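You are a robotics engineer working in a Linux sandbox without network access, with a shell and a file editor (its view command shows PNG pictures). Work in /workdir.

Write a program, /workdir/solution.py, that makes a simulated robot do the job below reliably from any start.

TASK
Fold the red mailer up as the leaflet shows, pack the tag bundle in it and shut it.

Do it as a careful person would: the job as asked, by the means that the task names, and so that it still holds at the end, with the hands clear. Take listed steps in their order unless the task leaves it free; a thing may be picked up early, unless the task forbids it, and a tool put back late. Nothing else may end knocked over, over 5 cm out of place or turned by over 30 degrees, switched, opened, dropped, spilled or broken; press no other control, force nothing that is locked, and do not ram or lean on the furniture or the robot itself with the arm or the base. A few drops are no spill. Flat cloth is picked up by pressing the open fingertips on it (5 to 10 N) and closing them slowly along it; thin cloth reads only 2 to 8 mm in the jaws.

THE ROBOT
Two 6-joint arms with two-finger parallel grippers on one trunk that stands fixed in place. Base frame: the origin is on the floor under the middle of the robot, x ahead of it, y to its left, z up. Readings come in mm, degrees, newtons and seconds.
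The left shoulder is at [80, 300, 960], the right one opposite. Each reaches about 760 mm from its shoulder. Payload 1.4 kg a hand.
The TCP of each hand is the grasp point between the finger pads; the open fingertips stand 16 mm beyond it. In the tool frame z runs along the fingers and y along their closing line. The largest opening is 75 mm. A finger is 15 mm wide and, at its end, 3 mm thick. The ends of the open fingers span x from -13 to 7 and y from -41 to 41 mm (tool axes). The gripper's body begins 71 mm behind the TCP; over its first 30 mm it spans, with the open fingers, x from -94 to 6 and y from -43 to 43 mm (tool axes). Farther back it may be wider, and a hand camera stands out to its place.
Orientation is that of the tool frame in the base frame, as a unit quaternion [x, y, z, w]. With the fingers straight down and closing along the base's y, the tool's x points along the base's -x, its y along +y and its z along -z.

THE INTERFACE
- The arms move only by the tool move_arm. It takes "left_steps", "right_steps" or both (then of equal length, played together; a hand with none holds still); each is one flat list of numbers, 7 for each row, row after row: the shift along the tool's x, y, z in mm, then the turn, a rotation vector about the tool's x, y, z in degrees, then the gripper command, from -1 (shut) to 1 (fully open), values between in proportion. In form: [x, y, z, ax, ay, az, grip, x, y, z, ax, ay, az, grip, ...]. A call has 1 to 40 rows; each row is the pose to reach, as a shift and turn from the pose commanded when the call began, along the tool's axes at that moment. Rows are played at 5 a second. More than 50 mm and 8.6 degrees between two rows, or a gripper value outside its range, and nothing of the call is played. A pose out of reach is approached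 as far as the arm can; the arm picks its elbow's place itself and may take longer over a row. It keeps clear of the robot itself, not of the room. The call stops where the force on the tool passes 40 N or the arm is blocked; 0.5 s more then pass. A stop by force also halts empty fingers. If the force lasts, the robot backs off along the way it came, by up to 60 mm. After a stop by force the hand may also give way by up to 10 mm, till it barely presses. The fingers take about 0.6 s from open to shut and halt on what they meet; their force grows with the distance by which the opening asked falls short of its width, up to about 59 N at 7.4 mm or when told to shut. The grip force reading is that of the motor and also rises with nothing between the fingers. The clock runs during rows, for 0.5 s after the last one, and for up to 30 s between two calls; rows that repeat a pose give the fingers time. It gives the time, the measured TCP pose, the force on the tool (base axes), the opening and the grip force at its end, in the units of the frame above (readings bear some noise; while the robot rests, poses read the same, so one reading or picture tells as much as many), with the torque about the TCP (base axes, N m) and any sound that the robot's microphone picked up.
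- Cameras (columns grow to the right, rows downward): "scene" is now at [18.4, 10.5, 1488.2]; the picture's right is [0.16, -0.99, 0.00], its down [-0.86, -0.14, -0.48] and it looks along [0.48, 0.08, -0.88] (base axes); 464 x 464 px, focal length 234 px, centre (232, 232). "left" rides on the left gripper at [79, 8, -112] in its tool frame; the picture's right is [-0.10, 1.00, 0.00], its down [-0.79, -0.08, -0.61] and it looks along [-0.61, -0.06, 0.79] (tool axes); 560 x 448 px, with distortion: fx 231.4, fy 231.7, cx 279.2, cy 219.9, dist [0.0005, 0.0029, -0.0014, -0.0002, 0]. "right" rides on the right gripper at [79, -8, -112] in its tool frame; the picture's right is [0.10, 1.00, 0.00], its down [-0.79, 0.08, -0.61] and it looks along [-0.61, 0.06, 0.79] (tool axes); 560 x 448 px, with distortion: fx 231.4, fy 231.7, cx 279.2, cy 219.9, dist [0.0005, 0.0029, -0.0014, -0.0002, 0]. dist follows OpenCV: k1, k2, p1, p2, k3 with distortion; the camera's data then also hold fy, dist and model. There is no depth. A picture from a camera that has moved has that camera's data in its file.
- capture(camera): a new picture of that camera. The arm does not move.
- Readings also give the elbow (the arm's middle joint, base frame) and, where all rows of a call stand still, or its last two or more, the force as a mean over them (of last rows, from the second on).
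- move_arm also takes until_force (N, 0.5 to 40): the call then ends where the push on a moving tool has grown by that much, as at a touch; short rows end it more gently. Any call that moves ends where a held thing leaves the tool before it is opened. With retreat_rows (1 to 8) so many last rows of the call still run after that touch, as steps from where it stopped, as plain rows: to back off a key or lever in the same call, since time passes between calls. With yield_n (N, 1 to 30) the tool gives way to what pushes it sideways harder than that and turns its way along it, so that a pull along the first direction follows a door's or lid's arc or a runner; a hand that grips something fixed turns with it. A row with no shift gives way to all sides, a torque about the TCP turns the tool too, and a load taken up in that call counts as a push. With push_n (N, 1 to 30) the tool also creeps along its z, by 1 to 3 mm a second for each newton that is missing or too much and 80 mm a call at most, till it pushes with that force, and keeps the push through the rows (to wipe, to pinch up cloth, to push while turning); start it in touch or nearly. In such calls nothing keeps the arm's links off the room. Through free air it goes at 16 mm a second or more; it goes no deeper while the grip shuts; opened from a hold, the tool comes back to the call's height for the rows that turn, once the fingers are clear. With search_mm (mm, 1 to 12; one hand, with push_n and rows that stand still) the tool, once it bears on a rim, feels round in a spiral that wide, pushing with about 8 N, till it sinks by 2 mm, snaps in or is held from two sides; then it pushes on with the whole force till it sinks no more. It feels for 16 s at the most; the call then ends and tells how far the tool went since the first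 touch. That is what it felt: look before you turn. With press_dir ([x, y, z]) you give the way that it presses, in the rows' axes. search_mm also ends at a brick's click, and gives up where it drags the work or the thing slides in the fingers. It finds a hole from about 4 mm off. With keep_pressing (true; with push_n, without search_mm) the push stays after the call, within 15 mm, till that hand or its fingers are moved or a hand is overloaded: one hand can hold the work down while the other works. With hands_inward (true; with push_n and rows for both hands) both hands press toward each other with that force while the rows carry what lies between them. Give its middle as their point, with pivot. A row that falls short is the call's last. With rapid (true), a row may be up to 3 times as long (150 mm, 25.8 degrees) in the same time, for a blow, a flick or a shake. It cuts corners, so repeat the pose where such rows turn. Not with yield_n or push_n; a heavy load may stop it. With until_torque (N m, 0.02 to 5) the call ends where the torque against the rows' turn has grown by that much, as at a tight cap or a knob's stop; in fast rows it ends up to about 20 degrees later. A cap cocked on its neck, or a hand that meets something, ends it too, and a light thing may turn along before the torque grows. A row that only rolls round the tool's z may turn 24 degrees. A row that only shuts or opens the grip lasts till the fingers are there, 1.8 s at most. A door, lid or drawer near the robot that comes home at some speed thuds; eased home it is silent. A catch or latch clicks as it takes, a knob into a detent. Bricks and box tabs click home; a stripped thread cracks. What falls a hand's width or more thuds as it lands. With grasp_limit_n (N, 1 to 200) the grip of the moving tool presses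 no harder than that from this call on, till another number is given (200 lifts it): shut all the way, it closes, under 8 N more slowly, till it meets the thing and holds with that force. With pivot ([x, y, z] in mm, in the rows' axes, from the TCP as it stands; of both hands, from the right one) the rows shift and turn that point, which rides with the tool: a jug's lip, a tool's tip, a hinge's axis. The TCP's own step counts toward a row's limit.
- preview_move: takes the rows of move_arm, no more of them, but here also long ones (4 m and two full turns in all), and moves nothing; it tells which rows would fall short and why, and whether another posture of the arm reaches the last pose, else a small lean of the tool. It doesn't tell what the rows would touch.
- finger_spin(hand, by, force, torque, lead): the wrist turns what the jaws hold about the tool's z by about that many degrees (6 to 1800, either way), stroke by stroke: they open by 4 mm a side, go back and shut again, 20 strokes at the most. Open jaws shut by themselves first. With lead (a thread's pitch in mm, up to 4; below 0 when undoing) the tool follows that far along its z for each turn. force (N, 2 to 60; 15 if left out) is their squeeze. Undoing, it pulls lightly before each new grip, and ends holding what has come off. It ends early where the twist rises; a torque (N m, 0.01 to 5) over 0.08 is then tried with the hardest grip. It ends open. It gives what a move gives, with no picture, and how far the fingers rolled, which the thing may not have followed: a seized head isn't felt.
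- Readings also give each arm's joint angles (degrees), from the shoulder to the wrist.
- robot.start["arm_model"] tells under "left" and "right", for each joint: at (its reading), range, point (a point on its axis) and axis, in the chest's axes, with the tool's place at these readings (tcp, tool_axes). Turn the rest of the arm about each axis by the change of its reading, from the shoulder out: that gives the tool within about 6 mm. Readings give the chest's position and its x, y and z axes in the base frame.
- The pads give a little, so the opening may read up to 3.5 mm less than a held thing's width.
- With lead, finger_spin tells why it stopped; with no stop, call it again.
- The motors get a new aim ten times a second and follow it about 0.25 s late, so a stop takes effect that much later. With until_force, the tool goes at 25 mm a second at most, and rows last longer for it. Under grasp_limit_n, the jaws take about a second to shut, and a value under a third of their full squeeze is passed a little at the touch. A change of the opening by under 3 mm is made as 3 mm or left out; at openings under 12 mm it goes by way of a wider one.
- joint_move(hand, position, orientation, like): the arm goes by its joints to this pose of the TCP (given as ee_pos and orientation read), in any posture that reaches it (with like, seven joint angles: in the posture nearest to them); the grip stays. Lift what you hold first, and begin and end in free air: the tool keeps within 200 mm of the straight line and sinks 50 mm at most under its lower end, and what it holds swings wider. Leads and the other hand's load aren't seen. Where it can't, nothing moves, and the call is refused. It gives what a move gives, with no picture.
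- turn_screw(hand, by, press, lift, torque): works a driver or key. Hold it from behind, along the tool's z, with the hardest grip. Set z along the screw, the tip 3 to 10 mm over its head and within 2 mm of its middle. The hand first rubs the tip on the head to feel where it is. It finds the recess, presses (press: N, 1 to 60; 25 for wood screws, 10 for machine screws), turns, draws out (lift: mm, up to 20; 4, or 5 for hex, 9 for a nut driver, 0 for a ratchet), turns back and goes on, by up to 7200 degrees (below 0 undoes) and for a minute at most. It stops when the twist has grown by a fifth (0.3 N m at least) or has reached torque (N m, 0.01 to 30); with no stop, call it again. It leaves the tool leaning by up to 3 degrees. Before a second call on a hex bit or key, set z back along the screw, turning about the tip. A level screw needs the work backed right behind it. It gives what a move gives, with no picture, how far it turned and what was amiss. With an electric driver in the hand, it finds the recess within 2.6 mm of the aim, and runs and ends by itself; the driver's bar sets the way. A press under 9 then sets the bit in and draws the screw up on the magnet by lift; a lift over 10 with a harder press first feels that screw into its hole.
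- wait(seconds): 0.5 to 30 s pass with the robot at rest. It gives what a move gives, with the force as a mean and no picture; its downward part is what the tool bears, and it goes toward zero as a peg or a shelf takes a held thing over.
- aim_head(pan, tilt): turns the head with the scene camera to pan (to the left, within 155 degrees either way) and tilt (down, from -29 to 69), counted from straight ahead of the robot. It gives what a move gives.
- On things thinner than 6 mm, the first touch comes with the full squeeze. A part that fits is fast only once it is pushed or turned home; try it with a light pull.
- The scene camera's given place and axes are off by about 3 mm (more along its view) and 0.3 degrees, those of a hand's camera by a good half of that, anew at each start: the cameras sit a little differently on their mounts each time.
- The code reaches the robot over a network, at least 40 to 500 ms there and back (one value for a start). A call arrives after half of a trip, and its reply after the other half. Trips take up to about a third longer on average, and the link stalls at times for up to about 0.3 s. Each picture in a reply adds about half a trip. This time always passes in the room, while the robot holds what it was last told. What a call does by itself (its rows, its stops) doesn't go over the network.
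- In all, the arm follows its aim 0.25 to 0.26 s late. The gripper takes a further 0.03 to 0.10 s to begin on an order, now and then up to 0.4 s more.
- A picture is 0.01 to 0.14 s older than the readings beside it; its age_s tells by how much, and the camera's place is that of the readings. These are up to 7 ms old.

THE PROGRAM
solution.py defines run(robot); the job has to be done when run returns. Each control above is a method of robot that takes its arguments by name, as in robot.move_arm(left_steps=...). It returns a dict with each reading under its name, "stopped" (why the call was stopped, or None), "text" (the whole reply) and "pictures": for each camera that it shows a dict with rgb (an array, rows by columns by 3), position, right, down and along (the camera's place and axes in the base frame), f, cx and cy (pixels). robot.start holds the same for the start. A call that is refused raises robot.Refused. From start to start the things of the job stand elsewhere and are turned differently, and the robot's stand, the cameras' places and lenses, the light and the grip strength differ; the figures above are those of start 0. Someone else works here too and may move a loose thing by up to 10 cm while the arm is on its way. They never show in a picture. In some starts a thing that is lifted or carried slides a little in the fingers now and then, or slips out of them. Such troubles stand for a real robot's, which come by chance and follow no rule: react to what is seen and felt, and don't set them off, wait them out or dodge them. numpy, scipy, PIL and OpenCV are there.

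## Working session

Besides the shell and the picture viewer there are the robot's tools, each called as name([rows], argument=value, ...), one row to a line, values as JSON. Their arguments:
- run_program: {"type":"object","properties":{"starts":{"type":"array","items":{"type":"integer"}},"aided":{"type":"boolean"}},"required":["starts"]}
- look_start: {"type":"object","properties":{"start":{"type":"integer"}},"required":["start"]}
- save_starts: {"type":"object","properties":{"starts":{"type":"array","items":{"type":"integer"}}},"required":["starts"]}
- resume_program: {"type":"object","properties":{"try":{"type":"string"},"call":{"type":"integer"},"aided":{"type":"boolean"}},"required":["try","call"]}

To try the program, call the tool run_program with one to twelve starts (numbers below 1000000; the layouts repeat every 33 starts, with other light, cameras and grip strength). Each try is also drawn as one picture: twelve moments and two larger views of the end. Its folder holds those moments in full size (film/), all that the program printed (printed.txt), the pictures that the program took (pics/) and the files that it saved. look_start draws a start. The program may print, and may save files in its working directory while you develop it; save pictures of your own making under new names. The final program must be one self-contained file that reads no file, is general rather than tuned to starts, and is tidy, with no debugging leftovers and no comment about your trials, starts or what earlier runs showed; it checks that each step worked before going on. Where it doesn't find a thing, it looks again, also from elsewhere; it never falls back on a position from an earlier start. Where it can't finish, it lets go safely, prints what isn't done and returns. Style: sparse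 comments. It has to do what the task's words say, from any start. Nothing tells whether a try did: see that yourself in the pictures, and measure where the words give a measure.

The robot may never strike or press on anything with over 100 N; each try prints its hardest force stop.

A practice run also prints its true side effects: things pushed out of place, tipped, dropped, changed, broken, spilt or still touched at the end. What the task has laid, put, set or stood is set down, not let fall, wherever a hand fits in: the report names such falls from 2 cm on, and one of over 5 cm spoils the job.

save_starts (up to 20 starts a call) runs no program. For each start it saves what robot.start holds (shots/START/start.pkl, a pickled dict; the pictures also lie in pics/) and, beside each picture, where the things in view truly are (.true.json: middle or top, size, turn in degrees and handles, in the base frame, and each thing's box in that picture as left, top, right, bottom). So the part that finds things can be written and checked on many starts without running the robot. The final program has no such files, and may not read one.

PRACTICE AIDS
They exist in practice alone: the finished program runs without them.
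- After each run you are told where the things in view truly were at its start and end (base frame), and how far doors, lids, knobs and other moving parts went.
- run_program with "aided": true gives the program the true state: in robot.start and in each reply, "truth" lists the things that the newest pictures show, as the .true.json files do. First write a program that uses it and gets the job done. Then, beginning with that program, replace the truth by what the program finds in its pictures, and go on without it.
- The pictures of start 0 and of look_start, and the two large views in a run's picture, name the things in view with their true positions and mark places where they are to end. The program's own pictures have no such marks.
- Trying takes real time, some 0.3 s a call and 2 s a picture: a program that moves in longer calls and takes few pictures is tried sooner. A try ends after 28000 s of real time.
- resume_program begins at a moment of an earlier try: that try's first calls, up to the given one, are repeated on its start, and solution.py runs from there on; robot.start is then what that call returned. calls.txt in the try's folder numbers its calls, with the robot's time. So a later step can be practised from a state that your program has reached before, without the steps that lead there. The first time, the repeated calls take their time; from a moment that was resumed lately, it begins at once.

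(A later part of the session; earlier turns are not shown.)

run_program(starts=[2,3,6,7,9,10,12,13,18,28,30,21], aided=true)

```text
start 2: the program ran to its end; ended at 761 s after 405 calls; force stops 0; side effects: none; picture: runs/115_start2/film.png
truly, at the start (base frame, mm): red mailer middle [465.0, 103.0, 741.0], turned 27.0 degrees; tag bundle middle [714.0, -44.0, 751.0], turned 168.0 degrees; red mailer inside top [463.0, 106.0, 742.0], turned 27.0 degrees; red mailer left lid wing middle [322.0, 186.0, 741.0], turned to 0.0 degrees (shut 90.0, open 0.0); red mailer left back ear middle [347.0, 119.0, 741.0], turned to 0.0 degrees (shut 90.0, open 0.0); red mailer lid middle [402.0, 226.0, 741.0], turned to -0.0 degrees (shut 90.0, open 0.0); red mailer back wall middle [433.0, 165.0, 741.0], turned to -0.0 degrees (shut 90.0, open 0.0); red mailer tuck flap middle [373.0, 284.0, 741.0], turned to -0.0 degrees (shut 90.0, open 0.0); red mailer left outer wall middle [372.0, 55.0, 741.0], turned to -0.0 degrees (shut 90.0, open 0.0); red mailer left wall top middle [349.0, 44.0, 741.0], turned to -0.0 degrees (shut 90.0, open 0.0); red mailer left inner wall middle [327.0, 32.0, 741.0], turned to -0.0 degrees (shut 90.0, open 0.0); red mailer right lid wing middle [481.0, 268.0, 741.0], turned to 0.0 degrees (shut 90.0, open 0.0); red mailer right back ear middle [521.0, 208.0, 741.0], turned to 0.0 degrees (shut 90.0, open 0.0); red mailer left front ear middle [409.0, -2.0, 741.0], turned to -0.0 degrees (shut 90.0, open 0.0); red mailer front wall middle [497.0, 41.0, 741.0], turned to 0.0 degrees (shut 90.0, open 0.0); red mailer right outer wall middle [558.0, 150.0, 741.0], turned to -0.0 degrees (shut 90.0, open 0.0)
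truly, at the end (base frame, mm): red mailer inside top [400.0, 99.0, 742.0], turned -88.0 degrees; red mailer left wall top middle [394.0, 178.0, 788.0], turned to 92.7 degrees (shut 90.0, open 0.0); red mailer left outer wall middle [394.0, 180.0, 765.0], turned to 89.4 degrees (shut 90.0, open 0.0); red mailer left lid wing middle [393.0, 172.0, 769.0], turned to 88.7 degrees (shut 90.0, open 0.0); red mailer left inner wall middle [394.0, 175.0, 765.0], turned to 86.4 degrees (shut 90.0, open 0.0)
truly, parts that move: red mailer left lid wing turns from 90 (shut) to 0 (open) degrees: 0 at the start, 0 to 154.2 on the way, 88.7 at the end; red mailer left back ear turns from 90 (shut) to 0 (open) degrees: 0 at the start, -4.8 to 100.3 on the way, 89.4 at the end; red mailer lid turns from 90 (shut) to 0 (open) degrees: -0 at the start, -45.4 to 91.3 on the way, 91.3 at the end; red mailer back wall turns from 90 (shut) to 0 (open) degrees: -0 at the start, -0.1 to 140.9 on the way, 91.3 at the end; red mailer tuck flap turns from 90 (shut) to 0 (open) degrees: -0 at the start, -0 to 128.7 on the way, 88.1 at the end; red mailer left outer wall turns from 90 (shut) to 0 (open) degrees: -0 at the start, -0.1 to 90.6 on the way, 89.4 at the end; red mailer left wall top turns from 90 (shut) to 0 (open) degrees: -0 at the start, -0 to 103.1 on the way, 92.7 at the end; red mailer left inner wall turns from 90 (shut) to 0 (open) degrees: -0 at the start, -0 to 111.5 on the way, 86.4 at the end

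start 3: the program ran to its end; ended at 857 s after 406 calls; force stops 0; side effects: none; picture: runs/115_start3/film.png
truly, at the start (base frame, mm): red mailer middle [401.0, 114.0, 741.0], turned -94.0 degrees; tag bundle middle [529.0, -128.0, 751.0], turned 156.0 degrees; red mailer inside top [405.0, 114.0, 742.0], turned -94.0 degrees; red mailer left front ear middle [341.0, 217.0, 741.0], turned to -0.0 degrees (shut 90.0, open 0.0); red mailer left outer wall middle [409.0, 218.0, 741.0], turned to -0.0 degrees (shut 90.0, open 0.0); red mailer front wall middle [332.0, 119.0, 741.0], turned to 0.0 degrees (shut 90.0, open 0.0); red mailer left wall top middle [411.0, 244.0, 741.0], turned to -0.0 degrees (shut 90.0, open 0.0); red mailer left inner wall middle [413.0, 269.0, 741.0], turned to 0.0 degrees (shut 90.0, open 0.0); red mailer left back ear middle [476.0, 207.0, 741.0], turned to 0.0 degrees (shut 90.0, open 0.0); red mailer back wall middle [470.0, 109.0, 741.0], turned to -0.0 degrees (shut 90.0, open 0.0); red mailer right front ear middle [326.0, 22.0, 741.0], turned to -0.0 degrees (shut 90.0, open 0.0); red mailer right outer wall middle [393.0, 10.0, 741.0], turned to -0.0 degrees (shut 90.0, open 0.0); red mailer left lid wing middle [547.0, 193.0, 741.0], turned to 0.0 degrees (shut 90.0, open 0.0); red mailer lid middle [539.0, 104.0, 741.0], turned to -0.0 degrees (shut 90.0, open 0.0); red mailer right wall top middle [391.0, -16.0, 741.0], turned to -0.0 degrees (shut 90.0, open 0.0); red mailer right back ear middle [461.0, 12.0, 741.0], turned to 0.0 degrees (shut 90.0, open 0.0)
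truly, at the end (base frame, mm): red mailer inside top [405.0, 81.0, 742.0], turned -86.0 degrees; red mailer left wall top middle [395.0, 159.0, 788.0], turned to 93.7 degrees (shut 90.0, open 0.0); red mailer left outer wall middle [395.0, 161.0, 765.0], turned to 89.4 degrees (shut 90.0, open 0.0); red mailer left inner wall middle [396.0, 156.0, 765.0], turned to 85.4 degrees (shut 90.0, open 0.0); red mailer left lid wing middle [395.0, 152.0, 769.0], turned to 93.6 degrees (shut 90.0, open 0.0)
truly, parts that move: red mailer left front ear turns from 90 (shut) to 0 (open) degrees: -0 at the start, -0.9 to 94.3 on the way, 89.4 at the end; red mailer left outer wall turns from 90 (shut) to 0 (open) degrees: -0 at the start, -0.1 to 90.5 on the way, 89.4 at the end; red mailer front wall turns from 90 (shut) to 0 (open) degrees: 0 at the start, 0 to 92 on the way, 89.1 at the end; red mailer left wall top turns from 90 (shut) to 0 (open) degrees: -0 at the start, -0 to 102.8 on the way, 93.7 at the end; red mailer left inner wall turns from 90 (shut) to 0 (open) degrees: 0 at the start, 0 to 108.8 on the way, 85.4 at the end; red mailer left back ear turns from 90 (shut) to 0 (open) degrees: 0 at the start, -3 to 92.1 on the way, 89.4 at the end; red mailer back wall turns from 90 (shut) to 0 (open) degrees: -0 at the start, -0 to 139.9 on the way, 91.5 at the end; red mailer right front ear turns from 90 (shut) to 0 (open) degrees: -0 at the start, -0.9 to 91.6 on the way, 90.1 at the end

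start 6: the program ran to its end; ended at 866 s after 424 calls; force stops 0; side effects: none; picture: runs/115_start6/film.png
truly, at the start (base frame, mm): red mailer middle [513.0, 269.0, 741.0], turned 49.0 degrees; tag bundle middle [513.0, 0.0, 751.0], turned -33.0 degrees; red mailer inside top [510.0, 271.0, 742.0], turned 49.0 degrees; red mailer left lid wing middle [349.0, 294.0, 741.0], turned to 0.0 degrees (shut 90.0, open 0.0); red mailer left back ear middle [397.0, 240.0, 741.0], turned to 0.0 degrees (shut 90.0, open 0.0); red mailer tuck flap middle [361.0, 403.0, 741.0], turned to -0.0 degrees (shut 90.0, open 0.0); red mailer lid middle [410.0, 360.0, 741.0], turned to -0.0 degrees (shut 90.0, open 0.0); red mailer left inner wall middle [410.0, 152.0, 741.0], turned to 0.0 degrees (shut 90.0, open 0.0); red mailer left wall top middle [427.0, 171.0, 741.0], turned to -0.0 degrees (shut 90.0, open 0.0); red mailer left outer wall middle [444.0, 191.0, 741.0], turned to -0.0 degrees (shut 90.0, open 0.0); red mailer back wall middle [461.0, 315.0, 741.0], turned to -0.0 degrees (shut 90.0, open 0.0); red mailer right lid wing middle [468.0, 428.0, 741.0], turned to 0.0 degrees (shut 90.0, open 0.0); red mailer left front ear middle [499.0, 151.0, 741.0], turned to -0.0 degrees (shut 90.0, open 0.0); red mailer right back ear middle [527.0, 387.0, 741.0], turned to 0.0 degrees (shut 90.0, open 0.0); red mailer front wall middle [565.0, 223.0, 741.0], turned to 0.0 degrees (shut 90.0, open 0.0); red mailer right outer wall middle [582.0, 347.0, 741.0], turned to -0.0 degrees (shut 90.0, open 0.0)
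truly, at the end (base frame, mm): red mailer inside top [399.0, 77.0, 742.0], turned -86.0 degrees; red mailer left wall top middle [390.0, 155.0, 788.0], turned to 94.3 degrees (shut 90.0, open 0.0); red mailer left outer wall middle [390.0, 157.0, 765.0], turned to 89.4 degrees (shut 90.0, open 0.0); red mailer left inner wall middle [391.0, 152.0, 765.0], turned to 84.8 degrees (shut 90.0, open 0.0); red mailer left lid wing middle [390.0, 148.0, 769.0], turned to 93.0 degrees (shut 90.0, open 0.0)
truly, parts that move: red mailer left lid wing turns from 90 (shut) to 0 (open) degrees: 0 at the start, -0.1 to 160.2 on the way, 93 at the end; red mailer left back ear turns from 90 (shut) to 0 (open) degrees: 0 at the start, -4.1 to 90.7 on the way, 89.4 at the end; red mailer tuck flap turns from 90 (shut) to 0 (open) degrees: -0 at the start, -0 to 129.5 on the way, 88.3 at the end; red mailer lid turns from 90 (shut) to 0 (open) degrees: -0 at the start, -44.9 to 91.2 on the way, 91.2 at the end; red mailer left inner wall turns from 90 (shut) to 0 (open) degrees: 0 at the start, 0 to 109.7 on the way, 84.8 at the end; red mailer left wall top turns from 90 (shut) to 0 (open) degrees: -0 at the start, -0 to 103.2 on the way, 94.3 at the end; red mailer left outer wall turns from 90 (shut) to 0 (open) degrees: -0 at the start, -0.1 to 90.5 on the way, 89.4 at the end; red mailer back wall turns from 90 (shut) to 0 (open) degrees: -0 at the start, -0 to 140.3 on the way, 91.4 at the end

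start 7: the program ran to its end; ended at 892 s after 408 calls; force stops 0; side effects: none; picture: runs/115_start7/film.png
truly, at the start (base frame, mm): red mailer middle [412.0, -82.0, 741.0], turned -98.0 degrees; tag bundle middle [615.0, -256.0, 751.0], turned 4.0 degrees; red mailer inside top [416.0, -83.0, 742.0], turned -98.0 degrees; red mailer right inner wall middle [391.0, -236.0, 741.0], turned to 0.0 degrees (shut 90.0, open 0.0); red mailer left front ear middle [359.0, 24.0, 741.0], turned to -0.0 degrees (shut 90.0, open 0.0); red mailer right wall top middle [394.0, -211.0, 741.0], turned to -0.0 degrees (shut 90.0, open 0.0); red mailer right outer wall middle [398.0, -186.0, 741.0], turned to -0.0 degrees (shut 90.0, open 0.0); red mailer right front ear middle [332.0, -169.0, 741.0], turned to -0.0 degrees (shut 90.0, open 0.0); red mailer front wall middle [344.0, -72.0, 741.0], turned to 0.0 degrees (shut 90.0, open 0.0); red mailer right back ear middle [466.0, -188.0, 741.0], turned to 0.0 degrees (shut 90.0, open 0.0); red mailer left outer wall middle [427.0, 21.0, 741.0], turned to -0.0 degrees (shut 90.0, open 0.0); red mailer left wall top middle [431.0, 47.0, 741.0], turned to -0.0 degrees (shut 90.0, open 0.0); red mailer left inner wall middle [434.0, 72.0, 741.0], turned to 0.0 degrees (shut 90.0, open 0.0); red mailer right lid wing middle [538.0, -190.0, 741.0], turned to 0.0 degrees (shut 90.0, open 0.0); red mailer left back ear middle [493.0, 5.0, 741.0], turned to 0.0 degrees (shut 90.0, open 0.0); red mailer back wall middle [481.0, -92.0, 741.0], turned to -0.0 degrees (shut 90.0, open 0.0)
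truly, at the end (base frame, mm): red mailer inside top [407.0, 77.0, 742.0], turned -86.0 degrees; red mailer left wall top middle [398.0, 156.0, 788.0], turned to 93.8 degrees (shut 90.0, open 0.0); red mailer left outer wall middle [398.0, 158.0, 765.0], turned to 89.4 degrees (shut 90.0, open 0.0); red mailer left inner wall middle [398.0, 153.0, 765.0], turned to 85.3 degrees (shut 90.0, open 0.0); red mailer left lid wing middle [398.0, 149.0, 769.0], turned to 91.7 degrees (shut 90.0, open 0.0)
truly, parts that move: red mailer right inner wall turns from 90 (shut) to 0 (open) degrees: 0 at the start, 0 to 113.1 on the way, 86.5 at the end; red mailer left front ear turns from 90 (shut) to 0 (open) degrees: -0 at the start, -1.2 to 97.2 on the way, 89.4 at the end; red mailer right wall top turns from 90 (shut) to 0 (open) degrees: -0 at the start, -0 to 103.1 on the way, 92.6 at the end; red mailer right outer wall turns from 90 (shut) to 0 (open) degrees: -0 at the start, -2.6 to 90.6 on the way, 89.4 at the end; red mailer right front ear turns from 90 (shut) to 0 (open) degrees: -0 at the start, -1.2 to 90.2 on the way, 90.2 at the end; red mailer front wall turns from 90 (shut) to 0 (open) degrees: 0 at the start, 0 to 89.5 on the way, 89.2 at the end; red mailer right back ear turns from 90 (shut) to 0 (open) degrees: 0 at the start, -4.5 to 91.4 on the way, 90.2 at the end; red mailer left outer wall turns from 90 (shut) to 0 (open) degrees: -0 at the start, -0.2 to 90.6 on the way, 89.4 at the end

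start 9: the program ran to its end; ended at 747 s after 446 calls; force stops 0; side effects: none; picture: runs/115_start9/film.png
truly, at the start (base frame, mm): red mailer middle [395.0, 89.0, 741.0], turned -124.0 degrees; tag bundle middle [511.0, -142.0, 751.0], turned -107.0 degrees; red mailer inside top [398.0, 86.0, 742.0], turned -124.0 degrees; red mailer front wall middle [338.0, 127.0, 741.0], turned to 0.0 degrees (shut 90.0, open 0.0); red mailer right front ear middle [284.0, 46.0, 741.0], turned to -0.0 degrees (shut 90.0, open 0.0); red mailer left front ear middle [394.0, 208.0, 741.0], turned to -0.0 degrees (shut 90.0, open 0.0); red mailer right outer wall middle [336.0, 2.0, 741.0], turned to -0.0 degrees (shut 90.0, open 0.0); red mailer left outer wall middle [454.0, 175.0, 741.0], turned to -0.0 degrees (shut 90.0, open 0.0); red mailer right wall top middle [322.0, -19.0, 741.0], turned to -0.0 degrees (shut 90.0, open 0.0); red mailer left wall top middle [468.0, 196.0, 741.0], turned to -0.0 degrees (shut 90.0, open 0.0); red mailer back wall middle [453.0, 50.0, 741.0], turned to -0.0 degrees (shut 90.0, open 0.0); red mailer right inner wall middle [308.0, -40.0, 741.0], turned to 0.0 degrees (shut 90.0, open 0.0); red mailer left inner wall middle [482.0, 217.0, 741.0], turned to 0.0 degrees (shut 90.0, open 0.0); red mailer right back ear middle [396.0, -30.0, 741.0], turned to 0.0 degrees (shut 90.0, open 0.0); red mailer left back ear middle [506.0, 131.0, 741.0], turned to 0.0 degrees (shut 90.0, open 0.0); red mailer lid middle [509.0, 11.0, 741.0], turned to -0.0 degrees (shut 90.0, open 0.0)
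truly, at the end (base frame, mm): red mailer inside top [400.0, 81.0, 742.0], turned -86.0 degrees; red mailer left wall top middle [390.0, 159.0, 788.0], turned to 92.9 degrees (shut 90.0, open 0.0); red mailer left outer wall middle [390.0, 161.0, 765.0], turned to 89.4 degrees (shut 90.0, open 0.0); red mailer left inner wall middle [390.0, 156.0, 765.0], turned to 86.2 degrees (shut 90.0, open 0.0); red mailer left lid wing middle [390.0, 152.0, 769.0], turned to 91.7 degrees (shut 90.0, open 0.0)
truly, parts that move: red mailer front wall turns from 90 (shut) to 0 (open) degrees: 0 at the start, 0 to 91.6 on the way, 89.2 at the end; red mailer right front ear turns from 90 (shut) to 0 (open) degrees: -0 at the start, -1.1 to 90.3 on the way, 90.2 at the end; red mailer left front ear turns from 90 (shut) to 0 (open) degrees: -0 at the start, -1.1 to 98.8 on the way, 89.4 at the end; red mailer right outer wall turns from 90 (shut) to 0 (open) degrees: -0 at the start, -6.5 to 90.6 on the way, 89.4 at the end; red mailer left outer wall turns from 90 (shut) to 0 (open) degrees: -0 at the start, -0 to 90.6 on the way, 89.4 at the end; red mailer right wall top turns from 90 (shut) to 0 (open) degrees: -0 at the start, -0.1 to 103 on the way, 93.6 at the end; red mailer left wall top turns from 90 (shut) to 0 (open) degrees: -0 at the start, -0 to 102.8 on the way, 92.9 at the end; red mailer back wall turns from 90 (shut) to 0 (open) degrees: -0 at the start, -0 to 140.3 on the way, 91.3 at the end

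start 10: the program ran to its end; ended at 781 s after 396 calls; force stops 0; side effects: none; picture: runs/115_start10/film.png
truly, at the start (base frame, mm): red mailer middle [424.0, 51.0, 741.0], turned -104.0 degrees; tag bundle middle [559.0, -182.0, 751.0], turned 149.0 degrees; red mailer inside top [427.0, 50.0, 742.0], turned -104.0 degrees; red mailer front wall middle [356.0, 68.0, 741.0], turned to 0.0 degrees (shut 90.0, open 0.0); red mailer right inner wall middle [386.0, -99.0, 741.0], turned to 0.0 degrees (shut 90.0, open 0.0); red mailer left front ear middle [381.0, 163.0, 741.0], turned to -0.0 degrees (shut 90.0, open 0.0); red mailer right wall top middle [392.0, -75.0, 741.0], turned to -0.0 degrees (shut 90.0, open 0.0); red mailer right outer wall middle [398.0, -50.0, 741.0], turned to -0.0 degrees (shut 90.0, open 0.0); red mailer right front ear middle [334.0, -27.0, 741.0], turned to -0.0 degrees (shut 90.0, open 0.0); red mailer left outer wall middle [449.0, 153.0, 741.0], turned to -0.0 degrees (shut 90.0, open 0.0); red mailer right back ear middle [466.0, -60.0, 741.0], turned to 0.0 degrees (shut 90.0, open 0.0); red mailer left wall top middle [455.0, 178.0, 741.0], turned to -0.0 degrees (shut 90.0, open 0.0); red mailer left inner wall middle [461.0, 202.0, 741.0], turned to 0.0 degrees (shut 90.0, open 0.0); red mailer back wall middle [491.0, 35.0, 741.0], turned to -0.0 degrees (shut 90.0, open 0.0); red mailer left back ear middle [513.0, 130.0, 741.0], turned to 0.0 degrees (shut 90.0, open 0.0); red mailer right lid wing middle [537.0, -69.0, 741.0], turned to 0.0 degrees (shut 90.0, open 0.0)
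truly, at the end (base frame, mm): red mailer inside top [403.0, 78.0, 742.0], turned -89.0 degrees; red mailer left wall top middle [398.0, 157.0, 788.0], turned to 93.8 degrees (shut 90.0, open 0.0); red mailer left outer wall middle [398.0, 159.0, 765.0], turned to 89.4 degrees (shut 90.0, open 0.0); red mailer left inner wall middle [398.0, 154.0, 765.0], turned to 85.3 degrees (shut 90.0, open 0.0); red mailer left lid wing middle [397.0, 151.0, 769.0], turned to 89.4 degrees (shut 90.0, open 0.0)
truly, parts that move: red mailer front wall turns from 90 (shut) to 0 (open) degrees: 0 at the start, 0 to 89.5 on the way, 89.2 at the end; red mailer right inner wall turns from 90 (shut) to 0 (open) degrees: 0 at the start, 0 to 114.2 on the way, 86.6 at the end; red mailer left front ear turns from 90 (shut) to 0 (open) degrees: -0 at the start, -1.1 to 95.9 on the way, 89.4 at the end; red mailer right wall top turns from 90 (shut) to 0 (open) degrees: -0 at the start, -0 to 97.7 on the way, 92.5 at the end; red mailer right outer wall turns from 90 (shut) to 0 (open) degrees: -0 at the start, -2.7 to 90.6 on the way, 89.4 at the end; red mailer right front ear turns from 90 (shut) to 0 (open) degrees: -0 at the start, -1.1 to 90.2 on the way, 90 at the end; red mailer left outer wall turns from 90 (shut) to 0 (open) degrees: -0 at the start, -0.2 to 90.6 on the way, 89.4 at the end; red mailer right back ear turns from 90 (shut) to 0 (open) degrees: 0 at the start, -2.2 to 90.1 on the way, 90 at the end

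start 12: the program ran to its end; ended at 705 s after 410 calls; force stops 0; side effects: none; picture: runs/115_start12/film.png
truly, at the start (base frame, mm): red mailer middle [384.0, 73.0, 741.0], turned -112.0 degrees; tag bundle middle [504.0, -100.0, 753.0], turned 5.0 degrees; red mailer inside top [387.0, 71.0, 742.0], turned -112.0 degrees; red mailer front wall middle [320.0, 98.0, 741.0], turned to 0.0 degrees (shut 90.0, open 0.0); red mailer left front ear middle [358.0, 189.0, 741.0], turned to 0.0 degrees (shut 90.0, open 0.0); red mailer left outer wall middle [423.0, 169.0, 741.0], turned to -0.0 degrees (shut 90.0, open 0.0); red mailer left wall top middle [432.0, 193.0, 741.0], turned to -0.0 degrees (shut 90.0, open 0.0); red mailer right front ear middle [284.0, 7.0, 741.0], turned to -0.0 degrees (shut 90.0, open 0.0); red mailer left inner wall middle [442.0, 217.0, 741.0], turned to 0.0 degrees (shut 90.0, open 0.0); red mailer left back ear middle [483.0, 138.0, 741.0], turned to 0.0 degrees (shut 90.0, open 0.0); red mailer back wall middle [448.0, 47.0, 741.0], turned to -0.0 degrees (shut 90.0, open 0.0); red mailer right outer wall middle [345.0, -24.0, 741.0], turned to -0.0 degrees (shut 90.0, open 0.0); red mailer right wall top middle [335.0, -48.0, 741.0], turned to -0.0 degrees (shut 90.0, open 0.0); red mailer right back ear middle [410.0, -43.0, 741.0], turned to -0.0 degrees (shut 90.0, open 0.0); red mailer right inner wall middle [326.0, -72.0, 741.0], turned to -0.0 degrees (shut 90.0, open 0.0); red mailer lid middle [512.0, 21.0, 741.0], turned to -0.0 degrees (shut 90.0, open 0.0)
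truly, at the end (base frame, mm): red mailer inside top [405.0, 75.0, 742.0], turned -87.0 degrees; red mailer left wall top middle [398.0, 154.0, 788.0], turned to 92.4 degrees (shut 90.0, open 0.0); red mailer left outer wall middle [398.0, 156.0, 765.0], turned to 89.4 degrees (shut 90.0, open 0.0); red mailer left lid wing middle [397.0, 148.0, 769.0], turned to 88.7 degrees (shut 90.0, open 0.0); red mailer left inner wall middle [398.0, 151.0, 765.0], turned to 86.7 degrees (shut 90.0, open 0.0)
truly, parts that move: red mailer front wall turns from 90 (shut) to 0 (open) degrees: 0 at the start, 0 to 91.2 on the way, 89 at the end; red mailer left front ear turns from 90 (shut) to 0 (open) degrees: 0 at the start, -1.4 to 95.6 on the way, 89.4 at the end; red mailer left outer wall turns from 90 (shut) to 0 (open) degrees: -0 at the start, -0.1 to 90.6 on the way, 89.4 at the end; red mailer left wall top turns from 90 (shut) to 0 (open) degrees: -0 at the start, -0 to 102.9 on the way, 92.4 at the end; red mailer right front ear turns from 90 (shut) to 0 (open) degrees: -0 at the start, -1.4 to 91.4 on the way, 90.1 at the end; red mailer left inner wall turns from 90 (shut) to 0 (open) degrees: 0 at the start, 0 to 112.4 on the way, 86.7 at the end; red mailer left back ear turns from 90 (shut) to 0 (open) degrees: 0 at the start, -3.3 to 104.5 on the way, 89.4 at the end; red mailer back wall turns from 90 (shut) to 0 (open) degrees: -0 at the start, -0 to 140 on the way, 91.5 at the end

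start 13: the program ran to its end; ended at 762 s after 426 calls; force stops 0; side effects: none; picture: runs/115_start13/film.png
truly, at the start (base frame, mm): red mailer middle [482.0, 44.0, 741.0], turned -93.0 degrees; tag bundle middle [500.0, -129.0, 753.0], turned -62.0 degrees; red mailer inside top [486.0, 44.0, 742.0], turned -93.0 degrees; red mailer left front ear middle [419.0, 145.0, 741.0], turned to -0.0 degrees (shut 90.0, open 0.0); red mailer right front ear middle [409.0, -50.0, 741.0], turned to -0.0 degrees (shut 90.0, open 0.0); red mailer right inner wall middle [474.0, -111.0, 741.0], turned to 0.0 degrees (shut 90.0, open 0.0); red mailer left outer wall middle [487.0, 149.0, 741.0], turned to -0.0 degrees (shut 90.0, open 0.0); red mailer left wall top middle [488.0, 174.0, 741.0], turned to -0.0 degrees (shut 90.0, open 0.0); red mailer front wall middle [413.0, 48.0, 741.0], turned to -0.0 degrees (shut 90.0, open 0.0); red mailer left inner wall middle [490.0, 200.0, 741.0], turned to -0.0 degrees (shut 90.0, open 0.0); red mailer right wall top middle [475.0, -86.0, 741.0], turned to -0.0 degrees (shut 90.0, open 0.0); red mailer right outer wall middle [477.0, -60.0, 741.0], turned to -0.0 degrees (shut 90.0, open 0.0); red mailer left back ear middle [554.0, 139.0, 741.0], turned to 0.0 degrees (shut 90.0, open 0.0); red mailer right back ear middle [545.0, -57.0, 741.0], turned to 0.0 degrees (shut 90.0, open 0.0); red mailer back wall middle [551.0, 41.0, 741.0], turned to 0.0 degrees (shut 90.0, open 0.0); red mailer left lid wing middle [626.0, 126.0, 741.0], turned to 0.0 degrees (shut 90.0, open 0.0)
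truly, at the end (base frame, mm): red mailer inside top [413.0, 79.0, 742.0], turned -88.0 degrees; red mailer left wall top middle [406.0, 157.0, 788.0], turned to 92.4 degrees (shut 90.0, open 0.0); red mailer left outer wall middle [406.0, 159.0, 765.0], turned to 89.4 degrees (shut 90.0, open 0.0); red mailer left lid wing middle [406.0, 151.0, 769.0], turned to 88.7 degrees (shut 90.0, open 0.0); red mailer left inner wall middle [406.0, 154.0, 765.0], turned to 86.7 degrees (shut 90.0, open 0.0)
truly, parts that move: red mailer left front ear turns from 90 (shut) to 0 (open) degrees: -0 at the start, -1.3 to 102.1 on the way, 89.4 at the end; red mailer right front ear turns from 90 (shut) to 0 (open) degrees: -0 at the start, -1.3 to 90.2 on the way, 90 at the end; red mailer right inner wall turns from 90 (shut) to 0 (open) degrees: 0 at the start, 0 to 114.5 on the way, 86 at the end; red mailer left outer wall turns from 90 (shut) to 0 (open) degrees: -0 at the start, -0.1 to 90.6 on the way, 89.4 at the end; red mailer left wall top turns from 90 (shut) to 0 (open) degrees: -0 at the start, -0.4 to 100.3 on the way, 92.4 at the end; red mailer front wall turns from 90 (shut) to 0 (open) degrees: -0 at the start, -0 to 91.3 on the way, 89.1 at the end; red mailer left inner wall turns from 90 (shut) to 0 (open) degrees: -0 at the start, -0.1 to 112.9 on the way, 86.7 at the end; red mailer right wall top turns from 90 (shut) to 0 (open) degrees: -0 at the start, -0 to 102.4 on the way, 93.1 at the end

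start 18: the program ran to its end; ended at 717 s after 397 calls; force stops 0; side effects: none; picture: runs/115_start18/film.png
truly, at the start (base frame, mm): red mailer middle [477.0, 133.0, 741.0], turned -86.0 degrees; tag bundle middle [647.0, -98.0, 751.0], turned 128.0 degrees; red mailer inside top [481.0, 133.0, 742.0], turned -86.0 degrees; red mailer front wall middle [409.0, 128.0, 741.0], turned to 0.0 degrees (shut 90.0, open 0.0); red mailer left front ear middle [403.0, 226.0, 741.0], turned to -0.0 degrees (shut 90.0, open 0.0); red mailer right front ear middle [416.0, 31.0, 741.0], turned to -0.0 degrees (shut 90.0, open 0.0); red mailer left outer wall middle [471.0, 237.0, 741.0], turned to -0.0 degrees (shut 90.0, open 0.0); red mailer left inner wall middle [467.0, 288.0, 741.0], turned to 0.0 degrees (shut 90.0, open 0.0); red mailer right outer wall middle [484.0, 28.0, 741.0], turned to -0.0 degrees (shut 90.0, open 0.0); red mailer right wall top middle [486.0, 3.0, 741.0], turned to -0.0 degrees (shut 90.0, open 0.0); red mailer left back ear middle [539.0, 235.0, 741.0], turned to 0.0 degrees (shut 90.0, open 0.0); red mailer back wall middle [547.0, 137.0, 741.0], turned to -0.0 degrees (shut 90.0, open 0.0); red mailer right inner wall middle [488.0, -22.0, 741.0], turned to 0.0 degrees (shut 90.0, open 0.0); red mailer right back ear middle [552.0, 40.0, 741.0], turned to 0.0 degrees (shut 90.0, open 0.0); red mailer lid middle [615.0, 142.0, 741.0], turned to -0.0 degrees (shut 90.0, open 0.0); red mailer left lid wing middle [611.0, 231.0, 741.0], turned to 0.0 degrees (shut 90.0, open 0.0)
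truly, at the end (base frame, mm): red mailer inside top [418.0, 78.0, 742.0], turned -87.0 degrees; red mailer left wall top middle [409.0, 157.0, 788.0], turned to 93.2 degrees (shut 90.0, open 0.0); red mailer left outer wall middle [409.0, 159.0, 765.0], turned to 89.4 degrees (shut 90.0, open 0.0); red mailer left inner wall middle [409.0, 154.0, 765.0], turned to 85.9 degrees (shut 90.0, open 0.0); red mailer left lid wing middle [409.0, 151.0, 769.0], turned to 88.9 degrees (shut 90.0, open 0.0)
truly, parts that move: red mailer front wall turns from 90 (shut) to 0 (open) degrees: 0 at the start, 0 to 91.2 on the way, 89.2 at the end; red mailer left front ear turns from 90 (shut) to 0 (open) degrees: -0 at the start, -0.8 to 94.4 on the way, 89.4 at the end; red mailer right front ear turns from 90 (shut) to 0 (open) degrees: -0 at the start, -0.8 to 91.8 on the way, 90.1 at the end; red mailer left outer wall turns from 90 (shut) to 0 (open) degrees: -0 at the start, -0.1 to 90.6 on the way, 89.4 at the end; red mailer left inner wall turns from 90 (shut) to 0 (open) degrees: 0 at the start, 0 to 109.8 on the way, 85.9 at the end; red mailer right outer wall turns from 90 (shut) to 0 (open) degrees: -0 at the start, -1.9 to 90.6 on the way, 89.4 at the end; red mailer right wall top turns from 90 (shut) to 0 (open) degrees: -0 at the start, -0.2 to 100.7 on the way, 92.3 at the end; red mailer left back ear turns from 90 (shut) to 0 (open) degrees: 0 at the start, -4.1 to 91.2 on the way, 89.4 at the end

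start 28: the program ran to its end; ended at 810 s after 408 calls; force stops 0; side effects: none; picture: runs/115_start28/film.png
truly, at the start (base frame, mm): red mailer middle [471.0, 118.0, 741.0], turned -132.0 degrees; tag bundle middle [630.0, -123.0, 751.0], turned -115.0 degrees; red mailer inside top [474.0, 116.0, 742.0], turned -132.0 degrees; red mailer front wall middle [419.0, 165.0, 741.0], turned to 0.0 degrees (shut 90.0, open 0.0); red mailer right front ear middle [355.0, 91.0, 741.0], turned to -0.0 degrees (shut 90.0, open 0.0); red mailer left front ear middle [486.0, 237.0, 741.0], turned to -0.0 degrees (shut 90.0, open 0.0); red mailer right inner wall middle [367.0, 3.0, 741.0], turned to 0.0 degrees (shut 90.0, open 0.0); red mailer right outer wall middle [401.0, 41.0, 741.0], turned to -0.0 degrees (shut 90.0, open 0.0); red mailer right wall top middle [383.0, 22.0, 741.0], turned to -0.0 degrees (shut 90.0, open 0.0); red mailer left outer wall middle [540.0, 196.0, 741.0], turned to -0.0 degrees (shut 90.0, open 0.0); red mailer right back ear middle [456.0, 0.0, 741.0], turned to 0.0 degrees (shut 90.0, open 0.0); red mailer left wall top middle [558.0, 215.0, 741.0], turned to -0.0 degrees (shut 90.0, open 0.0); red mailer back wall middle [522.0, 72.0, 741.0], turned to -0.0 degrees (shut 90.0, open 0.0); red mailer left inner wall middle [575.0, 234.0, 741.0], turned to 0.0 degrees (shut 90.0, open 0.0); red mailer right lid wing middle [514.0, -41.0, 741.0], turned to 0.0 degrees (shut 90.0, open 0.0); red mailer left back ear middle [586.0, 146.0, 741.0], turned to 0.0 degrees (shut 90.0, open 0.0)
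truly, at the end (base frame, mm): red mailer inside top [411.0, 79.0, 742.0], turned -86.0 degrees; red mailer left wall top middle [401.0, 157.0, 788.0], turned to 92.3 degrees (shut 90.0, open 0.0); red mailer left outer wall middle [401.0, 159.0, 765.0], turned to 89.4 degrees (shut 90.0, open 0.0); red mailer left inner wall middle [401.0, 154.0, 765.0], turned to 86.8 degrees (shut 90.0, open 0.0); red mailer left lid wing middle [401.0, 151.0, 769.0], turned to 89.1 degrees (shut 90.0, open 0.0)
truly, parts that move: red mailer front wall turns from 90 (shut) to 0 (open) degrees: 0 at the start, 0 to 91.1 on the way, 89.3 at the end; red mailer right front ear turns from 90 (shut) to 0 (open) degrees: -0 at the start, -1 to 90.2 on the way, 89.7 at the end; red mailer left front ear turns from 90 (shut) to 0 (open) degrees: -0 at the start, -1 to 98.6 on the way, 89.4 at the end; red mailer right inner wall turns from 90 (shut) to 0 (open) degrees: 0 at the start, 0 to 112.2 on the way, 86.5 at the end; red mailer right outer wall turns from 90 (shut) to 0 (open) degrees: -0 at the start, -6.3 to 90.6 on the way, 89.4 at the end; red mailer right wall top turns from 90 (shut) to 0 (open) degrees: -0 at the start, -0 to 94.6 on the way, 92.6 at the end; red mailer left outer wall turns from 90 (shut) to 0 (open) degrees: -0 at the start, -0.1 to 90.6 on the way, 89.4 at the end; red mailer right back ear turns from 90 (shut) to 0 (open) degrees: 0 at the start, -4.2 to 90.2 on the way, 90.2 at the end

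start 30: the program ran to its end; ended at 797 s after 424 calls; force stops 0; side effects: none; picture: runs/115_start30/film.png
truly, at the start (base frame, mm): red mailer middle [498.0, 155.0, 741.0], turned -83.0 degrees; tag bundle middle [572.0, -93.0, 751.0], turned 93.0 degrees; red mailer inside top [502.0, 155.0, 742.0], turned -83.0 degrees; red mailer left front ear middle [420.0, 244.0, 741.0], turned to -0.0 degrees (shut 90.0, open 0.0); red mailer front wall middle [430.0, 147.0, 741.0], turned to -0.0 degrees (shut 90.0, open 0.0); red mailer left outer wall middle [487.0, 259.0, 741.0], turned to -0.0 degrees (shut 90.0, open 0.0); red mailer left wall top middle [484.0, 284.0, 741.0], turned to 0.0 degrees (shut 90.0, open 0.0); red mailer left inner wall middle [481.0, 309.0, 741.0], turned to 0.0 degrees (shut 90.0, open 0.0); red mailer left back ear middle [555.0, 260.0, 741.0], turned to 0.0 degrees (shut 90.0, open 0.0); red mailer right front ear middle [442.0, 50.0, 741.0], turned to -0.0 degrees (shut 90.0, open 0.0); red mailer back wall middle [568.0, 163.0, 741.0], turned to -0.0 degrees (shut 90.0, open 0.0); red mailer right outer wall middle [510.0, 51.0, 741.0], turned to -0.0 degrees (shut 90.0, open 0.0); red mailer left lid wing middle [627.0, 259.0, 741.0], turned to 0.0 degrees (shut 90.0, open 0.0); red mailer right wall top middle [513.0, 25.0, 741.0], turned to -0.0 degrees (shut 90.0, open 0.0); red mailer right back ear middle [577.0, 65.0, 741.0], turned to 0.0 degrees (shut 90.0, open 0.0); red mailer lid middle [635.0, 171.0, 741.0], turned to -0.0 degrees (shut 90.0, open 0.0)
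truly, at the end (base frame, mm): red mailer left wall top middle [461.0, 160.0, 788.0], turned to 93.3 degrees (shut 90.0, open 0.0); red mailer left outer wall middle [461.0, 162.0, 765.0], turned to 89.4 degrees (shut 90.0, open 0.0)
truly, parts that move: red mailer left front ear turns from 90 (shut) to 0 (open) degrees: -0 at the start, -1 to 110.7 on the way, 89.5 at the end; red mailer front wall turns from 90 (shut) to 0 (open) degrees: -0 at the start, -0 to 90.3 on the way, 89.3 at the end; red mailer left outer wall turns from 90 (shut) to 0 (open) degrees: -0 at the start, -0.7 to 90.6 on the way, 89.4 at the end; red mailer left wall top turns from 90 (shut) to 0 (open) degrees: 0 at the start, 0 to 102.9 on the way, 93.3 at the end; red mailer left inner wall turns from 90 (shut) to 0 (open) degrees: 0 at the start, 0 to 109.2 on the way, 85.8 at the end; red mailer left back ear turns from 90 (shut) to 0 (open) degrees: 0 at the start, -3.1 to 92.6 on the way, 89.4 at the end; red mailer right front ear turns from 90 (shut) to 0 (open) degrees: -0 at the start, -1 to 90.6 on the way, 90.1 at the end; red mailer back wall turns from 90 (shut) to 0 (open) degrees: -0 at the start, -0.1 to 139.7 on the way, 91.2 at the end

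start 21: the program ran to its end; ended at 824 s after 395 calls; force stops 0; side effects: none; picture: runs/115_start21/film.png
truly, at the start (base frame, mm): red mailer middle [466.0, 245.0, 741.0], turned -125.0 degrees; tag bundle middle [604.0, -105.0, 751.0], turned -56.0 degrees; red mailer inside top [469.0, 243.0, 742.0], turned -125.0 degrees; red mailer front wall middle [409.0, 284.0, 741.0], turned to 0.0 degrees (shut 90.0, open 0.0); red mailer right front ear middle [354.0, 203.0, 741.0], turned to -0.0 degrees (shut 90.0, open 0.0); red mailer left front ear middle [465.0, 364.0, 741.0], turned to -0.0 degrees (shut 90.0, open 0.0); red mailer right outer wall middle [406.0, 159.0, 741.0], turned to -0.0 degrees (shut 90.0, open 0.0); red mailer right wall top middle [392.0, 138.0, 741.0], turned to -0.0 degrees (shut 90.0, open 0.0); red mailer left outer wall middle [525.0, 331.0, 741.0], turned to -0.0 degrees (shut 90.0, open 0.0); red mailer right inner wall middle [377.0, 117.0, 741.0], turned to 0.0 degrees (shut 90.0, open 0.0); red mailer left wall top middle [539.0, 352.0, 741.0], turned to -0.0 degrees (shut 90.0, open 0.0); red mailer back wall middle [523.0, 205.0, 741.0], turned to -0.0 degrees (shut 90.0, open 0.0); red mailer left inner wall middle [554.0, 373.0, 741.0], turned to 0.0 degrees (shut 90.0, open 0.0); red mailer right back ear middle [466.0, 126.0, 741.0], turned to 0.0 degrees (shut 90.0, open 0.0); red mailer left back ear middle [577.0, 287.0, 741.0], turned to 0.0 degrees (shut 90.0, open 0.0); red mailer lid middle [579.0, 167.0, 741.0], turned to -0.0 degrees (shut 90.0, open 0.0)
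truly, at the end (base frame, mm): red mailer inside top [402.0, 77.0, 742.0], turned -87.0 degrees; red mailer left wall top middle [394.0, 155.0, 788.0], turned to 92.5 degrees (shut 90.0, open 0.0); red mailer left outer wall middle [394.0, 158.0, 765.0], turned to 89.4 degrees (shut 90.0, open 0.0); red mailer left inner wall middle [394.0, 152.0, 765.0], turned to 86.6 degrees (shut 90.0, open 0.0); red mailer left lid wing middle [394.0, 149.0, 769.0], turned to 90.7 degrees (shut 90.0, open 0.0)
truly, parts that move: red mailer front wall turns from 90 (shut) to 0 (open) degrees: 0 at the start, 0 to 90.1 on the way, 89.4 at the end; red mailer right front ear turns from 90 (shut) to 0 (open) degrees: -0 at the start, -1.3 to 90.1 on the way, 89.8 at the end; red mailer left front ear turns from 90 (shut) to 0 (open) degrees: -0 at the start, -1.3 to 97.7 on the way, 89.4 at the end; red mailer right outer wall turns from 90 (shut) to 0 (open) degrees: -0 at the start, -6.7 to 90.5 on the way, 89.4 at the end; red mailer right wall top turns from 90 (shut) to 0 (open) degrees: -0 at the start, -0 to 103.4 on the way, 92.8 at the end; red mailer left outer wall turns from 90 (shut) to 0 (open) degrees: -0 at the start, -0 to 90.6 on the way, 89.4 at the end; red mailer right inner wall turns from 90 (shut) to 0 (open) degrees: 0 at the start, 0 to 110.9 on the way, 86.4 at the end; red mailer left wall top turns from 90 (shut) to 0 (open) degrees: -0 at the start, -0 to 103 on the way, 92.5 at the end
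```

```bash
cd /workdir; for d in runs/115_*; do echo "$d: $(tail -2 $d/out.txt | head -1 | cut -c1-40) T=$(grep -c Trouble $d/out.txt) $(grep -h 'reach\|tuck width' $d/out.txt | tr -s ' \n' ' ') $(tail -1 $d/out.txt)"; done
```

```text
runs/115_start10: The mailer is packed and shut. T=0  tuck width 1.4 tuck width 1.4 reach 32.9  == end call 396 t=781 cpu=26
runs/115_start12: The mailer is packed and shut. T=0  tuck width 1.4 reach 33.8  == end call 410 t=705 cpu=27
runs/115_start13: The mailer is packed and shut. T=1  tuck width 1.4 reach 30.9  == end call 426 t=761 cpu=28
runs/115_start18: The mailer is packed and shut. T=0  tuck width 1.3 reach 28.6  == end call 397 t=717 cpu=27
runs/115_start2: The mailer is packed and shut. T=0  tuck width 1.3 reach 34.2  == end call 405 t=761 cpu=29
runs/115_start21: The mailer is packed and shut. T=0  tuck width 1.4 reach 30.3  == end call 395 t=824 cpu=26
runs/115_start28: The mailer is packed and shut. T=0  tuck width 1.3 reach 28.2  == end call 408 t=809 cpu=27
runs/115_start3: The mailer is packed and shut. T=0  tuck width 1.5 reach 31.2  == end call 406 t=857 cpu=26
runs/115_start30: The mailer is packed and shut. T=0  tuck width 1.3 reach 29.9  == end call 424 t=797 cpu=29
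runs/115_start6: The mailer is packed and shut. T=1  tuck width 1.5 reach 35.0  == end call 424 t=866 cpu=31
runs/115_start7: The mailer is packed and shut. T=0  tuck width 1.3 tuck width 1.3 reach 34.0  == end call 408 t=891 cpu=26
runs/115_start9: The mailer is packed and shut. T=0  tuck width 1.4 reach 27.0  == end call 446 t=747 cpu=29
```

```bash
cd /workdir
cp lib.py v/lib_115.py; for d in runs/115_*; do echo "${d#runs/115_}: $(grep 'fold_tuck\|bend_tuck\|inspect_lid' $d/out.txt | sed -E 's/ *[0-9]+ ([a-z_]+) [slr]+ \[[^]]*\] e(\[[^]]*\])? ([0-9.]+)\/[0-9]+ /\1 \3 /; s/R[ti]=[0-9/]+//; s/L[ti]=[0-9/]+//' | tr '\n' ';') W$(grep -c alongs $d/out.txt)"; done; grep -B3 -A4 Trouble runs/115_start13/out.txt | cut -c1-190; grep -B3 -A4 Trouble runs/115_start6/out.txt | cut -c1-190
```

```text
start10: fold_tuck 0.92 lid=-5 tuck=28/61;fold_tuck 0.91 lid=-5 tuck=30/65;bend_tuck 0.89 lid=15 tuck=115;inspect_lid 0.96 lid=83/91 tuck=94/88;inspect_lid 0.94 lid=89 tuck=85; W4
start12: fold_tuck 0.91 lid=-5 tuck=64;bend_tuck 0.87 lid=15 tuck=111;inspect_lid 0.98 lid=84/91 tuck=95/88;inspect_lid 0.93 lid=89 tuck=85; W7
start13: fold_tuck 0.94 lid=-6 tuck=62;bend_tuck 0.92 lid=17 tuck=115;inspect_lid 0.95 lid=83/91 tuck=88;inspect_lid 0.92 lid=89 tuck=85; W7
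start18: fold_tuck 0.94 lid=-6 tuck=64;bend_tuck 0.86 lid=19 tuck=118;inspect_lid 0.96 lid=83/91 tuck=96/88;inspect_lid 0.95 lid=89 tuck=84; W4
start2: fold_tuck 0.94 lid=-5 tuck=64;bend_tuck 0.88 lid=15 tuck=114;inspect_lid 0.97 lid=29/91 tuck=83/88;inspect_lid 0.93 lid=89 tuck=85; W9
start21: fold_tuck 0.92 lid=-6 tuck=65;bend_tuck 0.88 lid=18 tuck=113;inspect_lid 0.96 lid=84/92 tuck=88;inspect_lid 0.90 lid=90 tuck=88; W4
start28: fold_tuck 0.91 lid=-5 tuck=39/61;bend_tuck 0.87 lid=17 tuck=112;inspect_lid 0.96 lid=84/92 tuck=89;inspect_lid 0.92 lid=90 tuck=83/88; W4
start3: fold_tuck 0.92 lid=-5 tuck=37/61;bend_tuck 0.88 lid=17 tuck=111;inspect_lid 0.95 lid=83/91 tuck=87;inspect_lid 0.93 lid=89 tuck=85; W8
start30: fold_tuck 0.88 lid=-3 tuck=60 ;bend_tuck 0.88 lid=18 tuck=109 ;inspect_lid 0.95 lid=84/91 tuck=88 ;inspect_lid 0.91 lid=89 tuck=83/88 ; W6
start6: fold_tuck 0.92 lid=-5 tuck=40/61;bend_tuck 0.90 lid=14 tuck=111/116;inspect_lid 0.95 lid=84/91 tuck=95/88;inspect_lid 0.92 lid=89 tuck=85 ; W7
start7: fold_tuck 0.92 lid=-6 tuck=33/62;fold_tuck 0.93 lid=-7 tuck=36/66;bend_tuck 0.91 lid=15 tuck=113;inspect_lid 0.95 lid=84/91 tuck=87;inspect_lid 0.91 lid=89 tuck=85; W7
start9: fold_tuck 0.90 lid=-4 tuck=66;bend_tuck 0.86 lid=20 tuck=111;inspect_lid 0.95 lid=83/91 tuck=89;inspect_lid 0.93 lid=89 tuck=85; W7
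== 7 packing the tag bundle call 304 t=499 cpu=20
   305 bundle [ 623.  -154.  -178.5] 0.75 [-0.1  1.6  1.3] ([629.0, -155.0, 751.0], 0)
   307 bundle [ 620. -156. -180.] 0.89 [-7.1 -1.4 -0.2] ([633.0, -154.0, 751.0], 0)
Trouble: the tag bundle isn't in the fingers
    309 check_hold:1318 < carry_bundle:1302 < pack:1982 < attempt:2018 [  9.8 578.6 422.2 555.9 152.6 265.   67.   37.   96.5]
   312 bundle [ 689.  -137.  -178.5] 0.71 [-1.1  1.6  0.3] ([696.0, -138.0, 751.0], 0)
   314 bundle [ 686. -137. -177.] 0.78 [-4.1  1.6  1.8] ([696.0, -138.0, 751.0], 0)
   319 bundle [ 552. -121. -174.] 0.76 [-1.1  1.6  0.8] ([559.0, -122.0, 751.0], 0)
   24 bundle [513.   0. -33.] 0.79 [ 2.8 -2.2  0. ] ([513.0, 0.0, 751.0], 0)
   26 bundle [496.   12.  148.5] 0.79 [ -14.2    9.8 -178.5] ([513.0, 0.0, 751.0], 0)
   28 bundle [513.   1. -33.] 0.79 [ 2.8 -1.2  0. ] ([513.0, 0.0, 751.0], 0)
Trouble: the tag bundle doesn't lie still
    28 carry_bundle:1297 < <genexpr>:1230 < clear_bundle:1230 < prepare:1971 < attempt:2018 [  8.9 408.5 241.2 288.2 192.2 217.8  66.2  34.8 145.1]
 33 stock [511.  271.7  48.7] [-2.   2.9  0.1] table 266 -164 508 [660. -84.]
   33 bundle [509.   2. -33.] 0.65 [-2.  -0.9 -0.1] ([513.0, 0.0, 751.0], 0)
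 34 calibrate s [511. 271.  49.] e[-0.3 -0.3 -0. ] 0.97/312 
```

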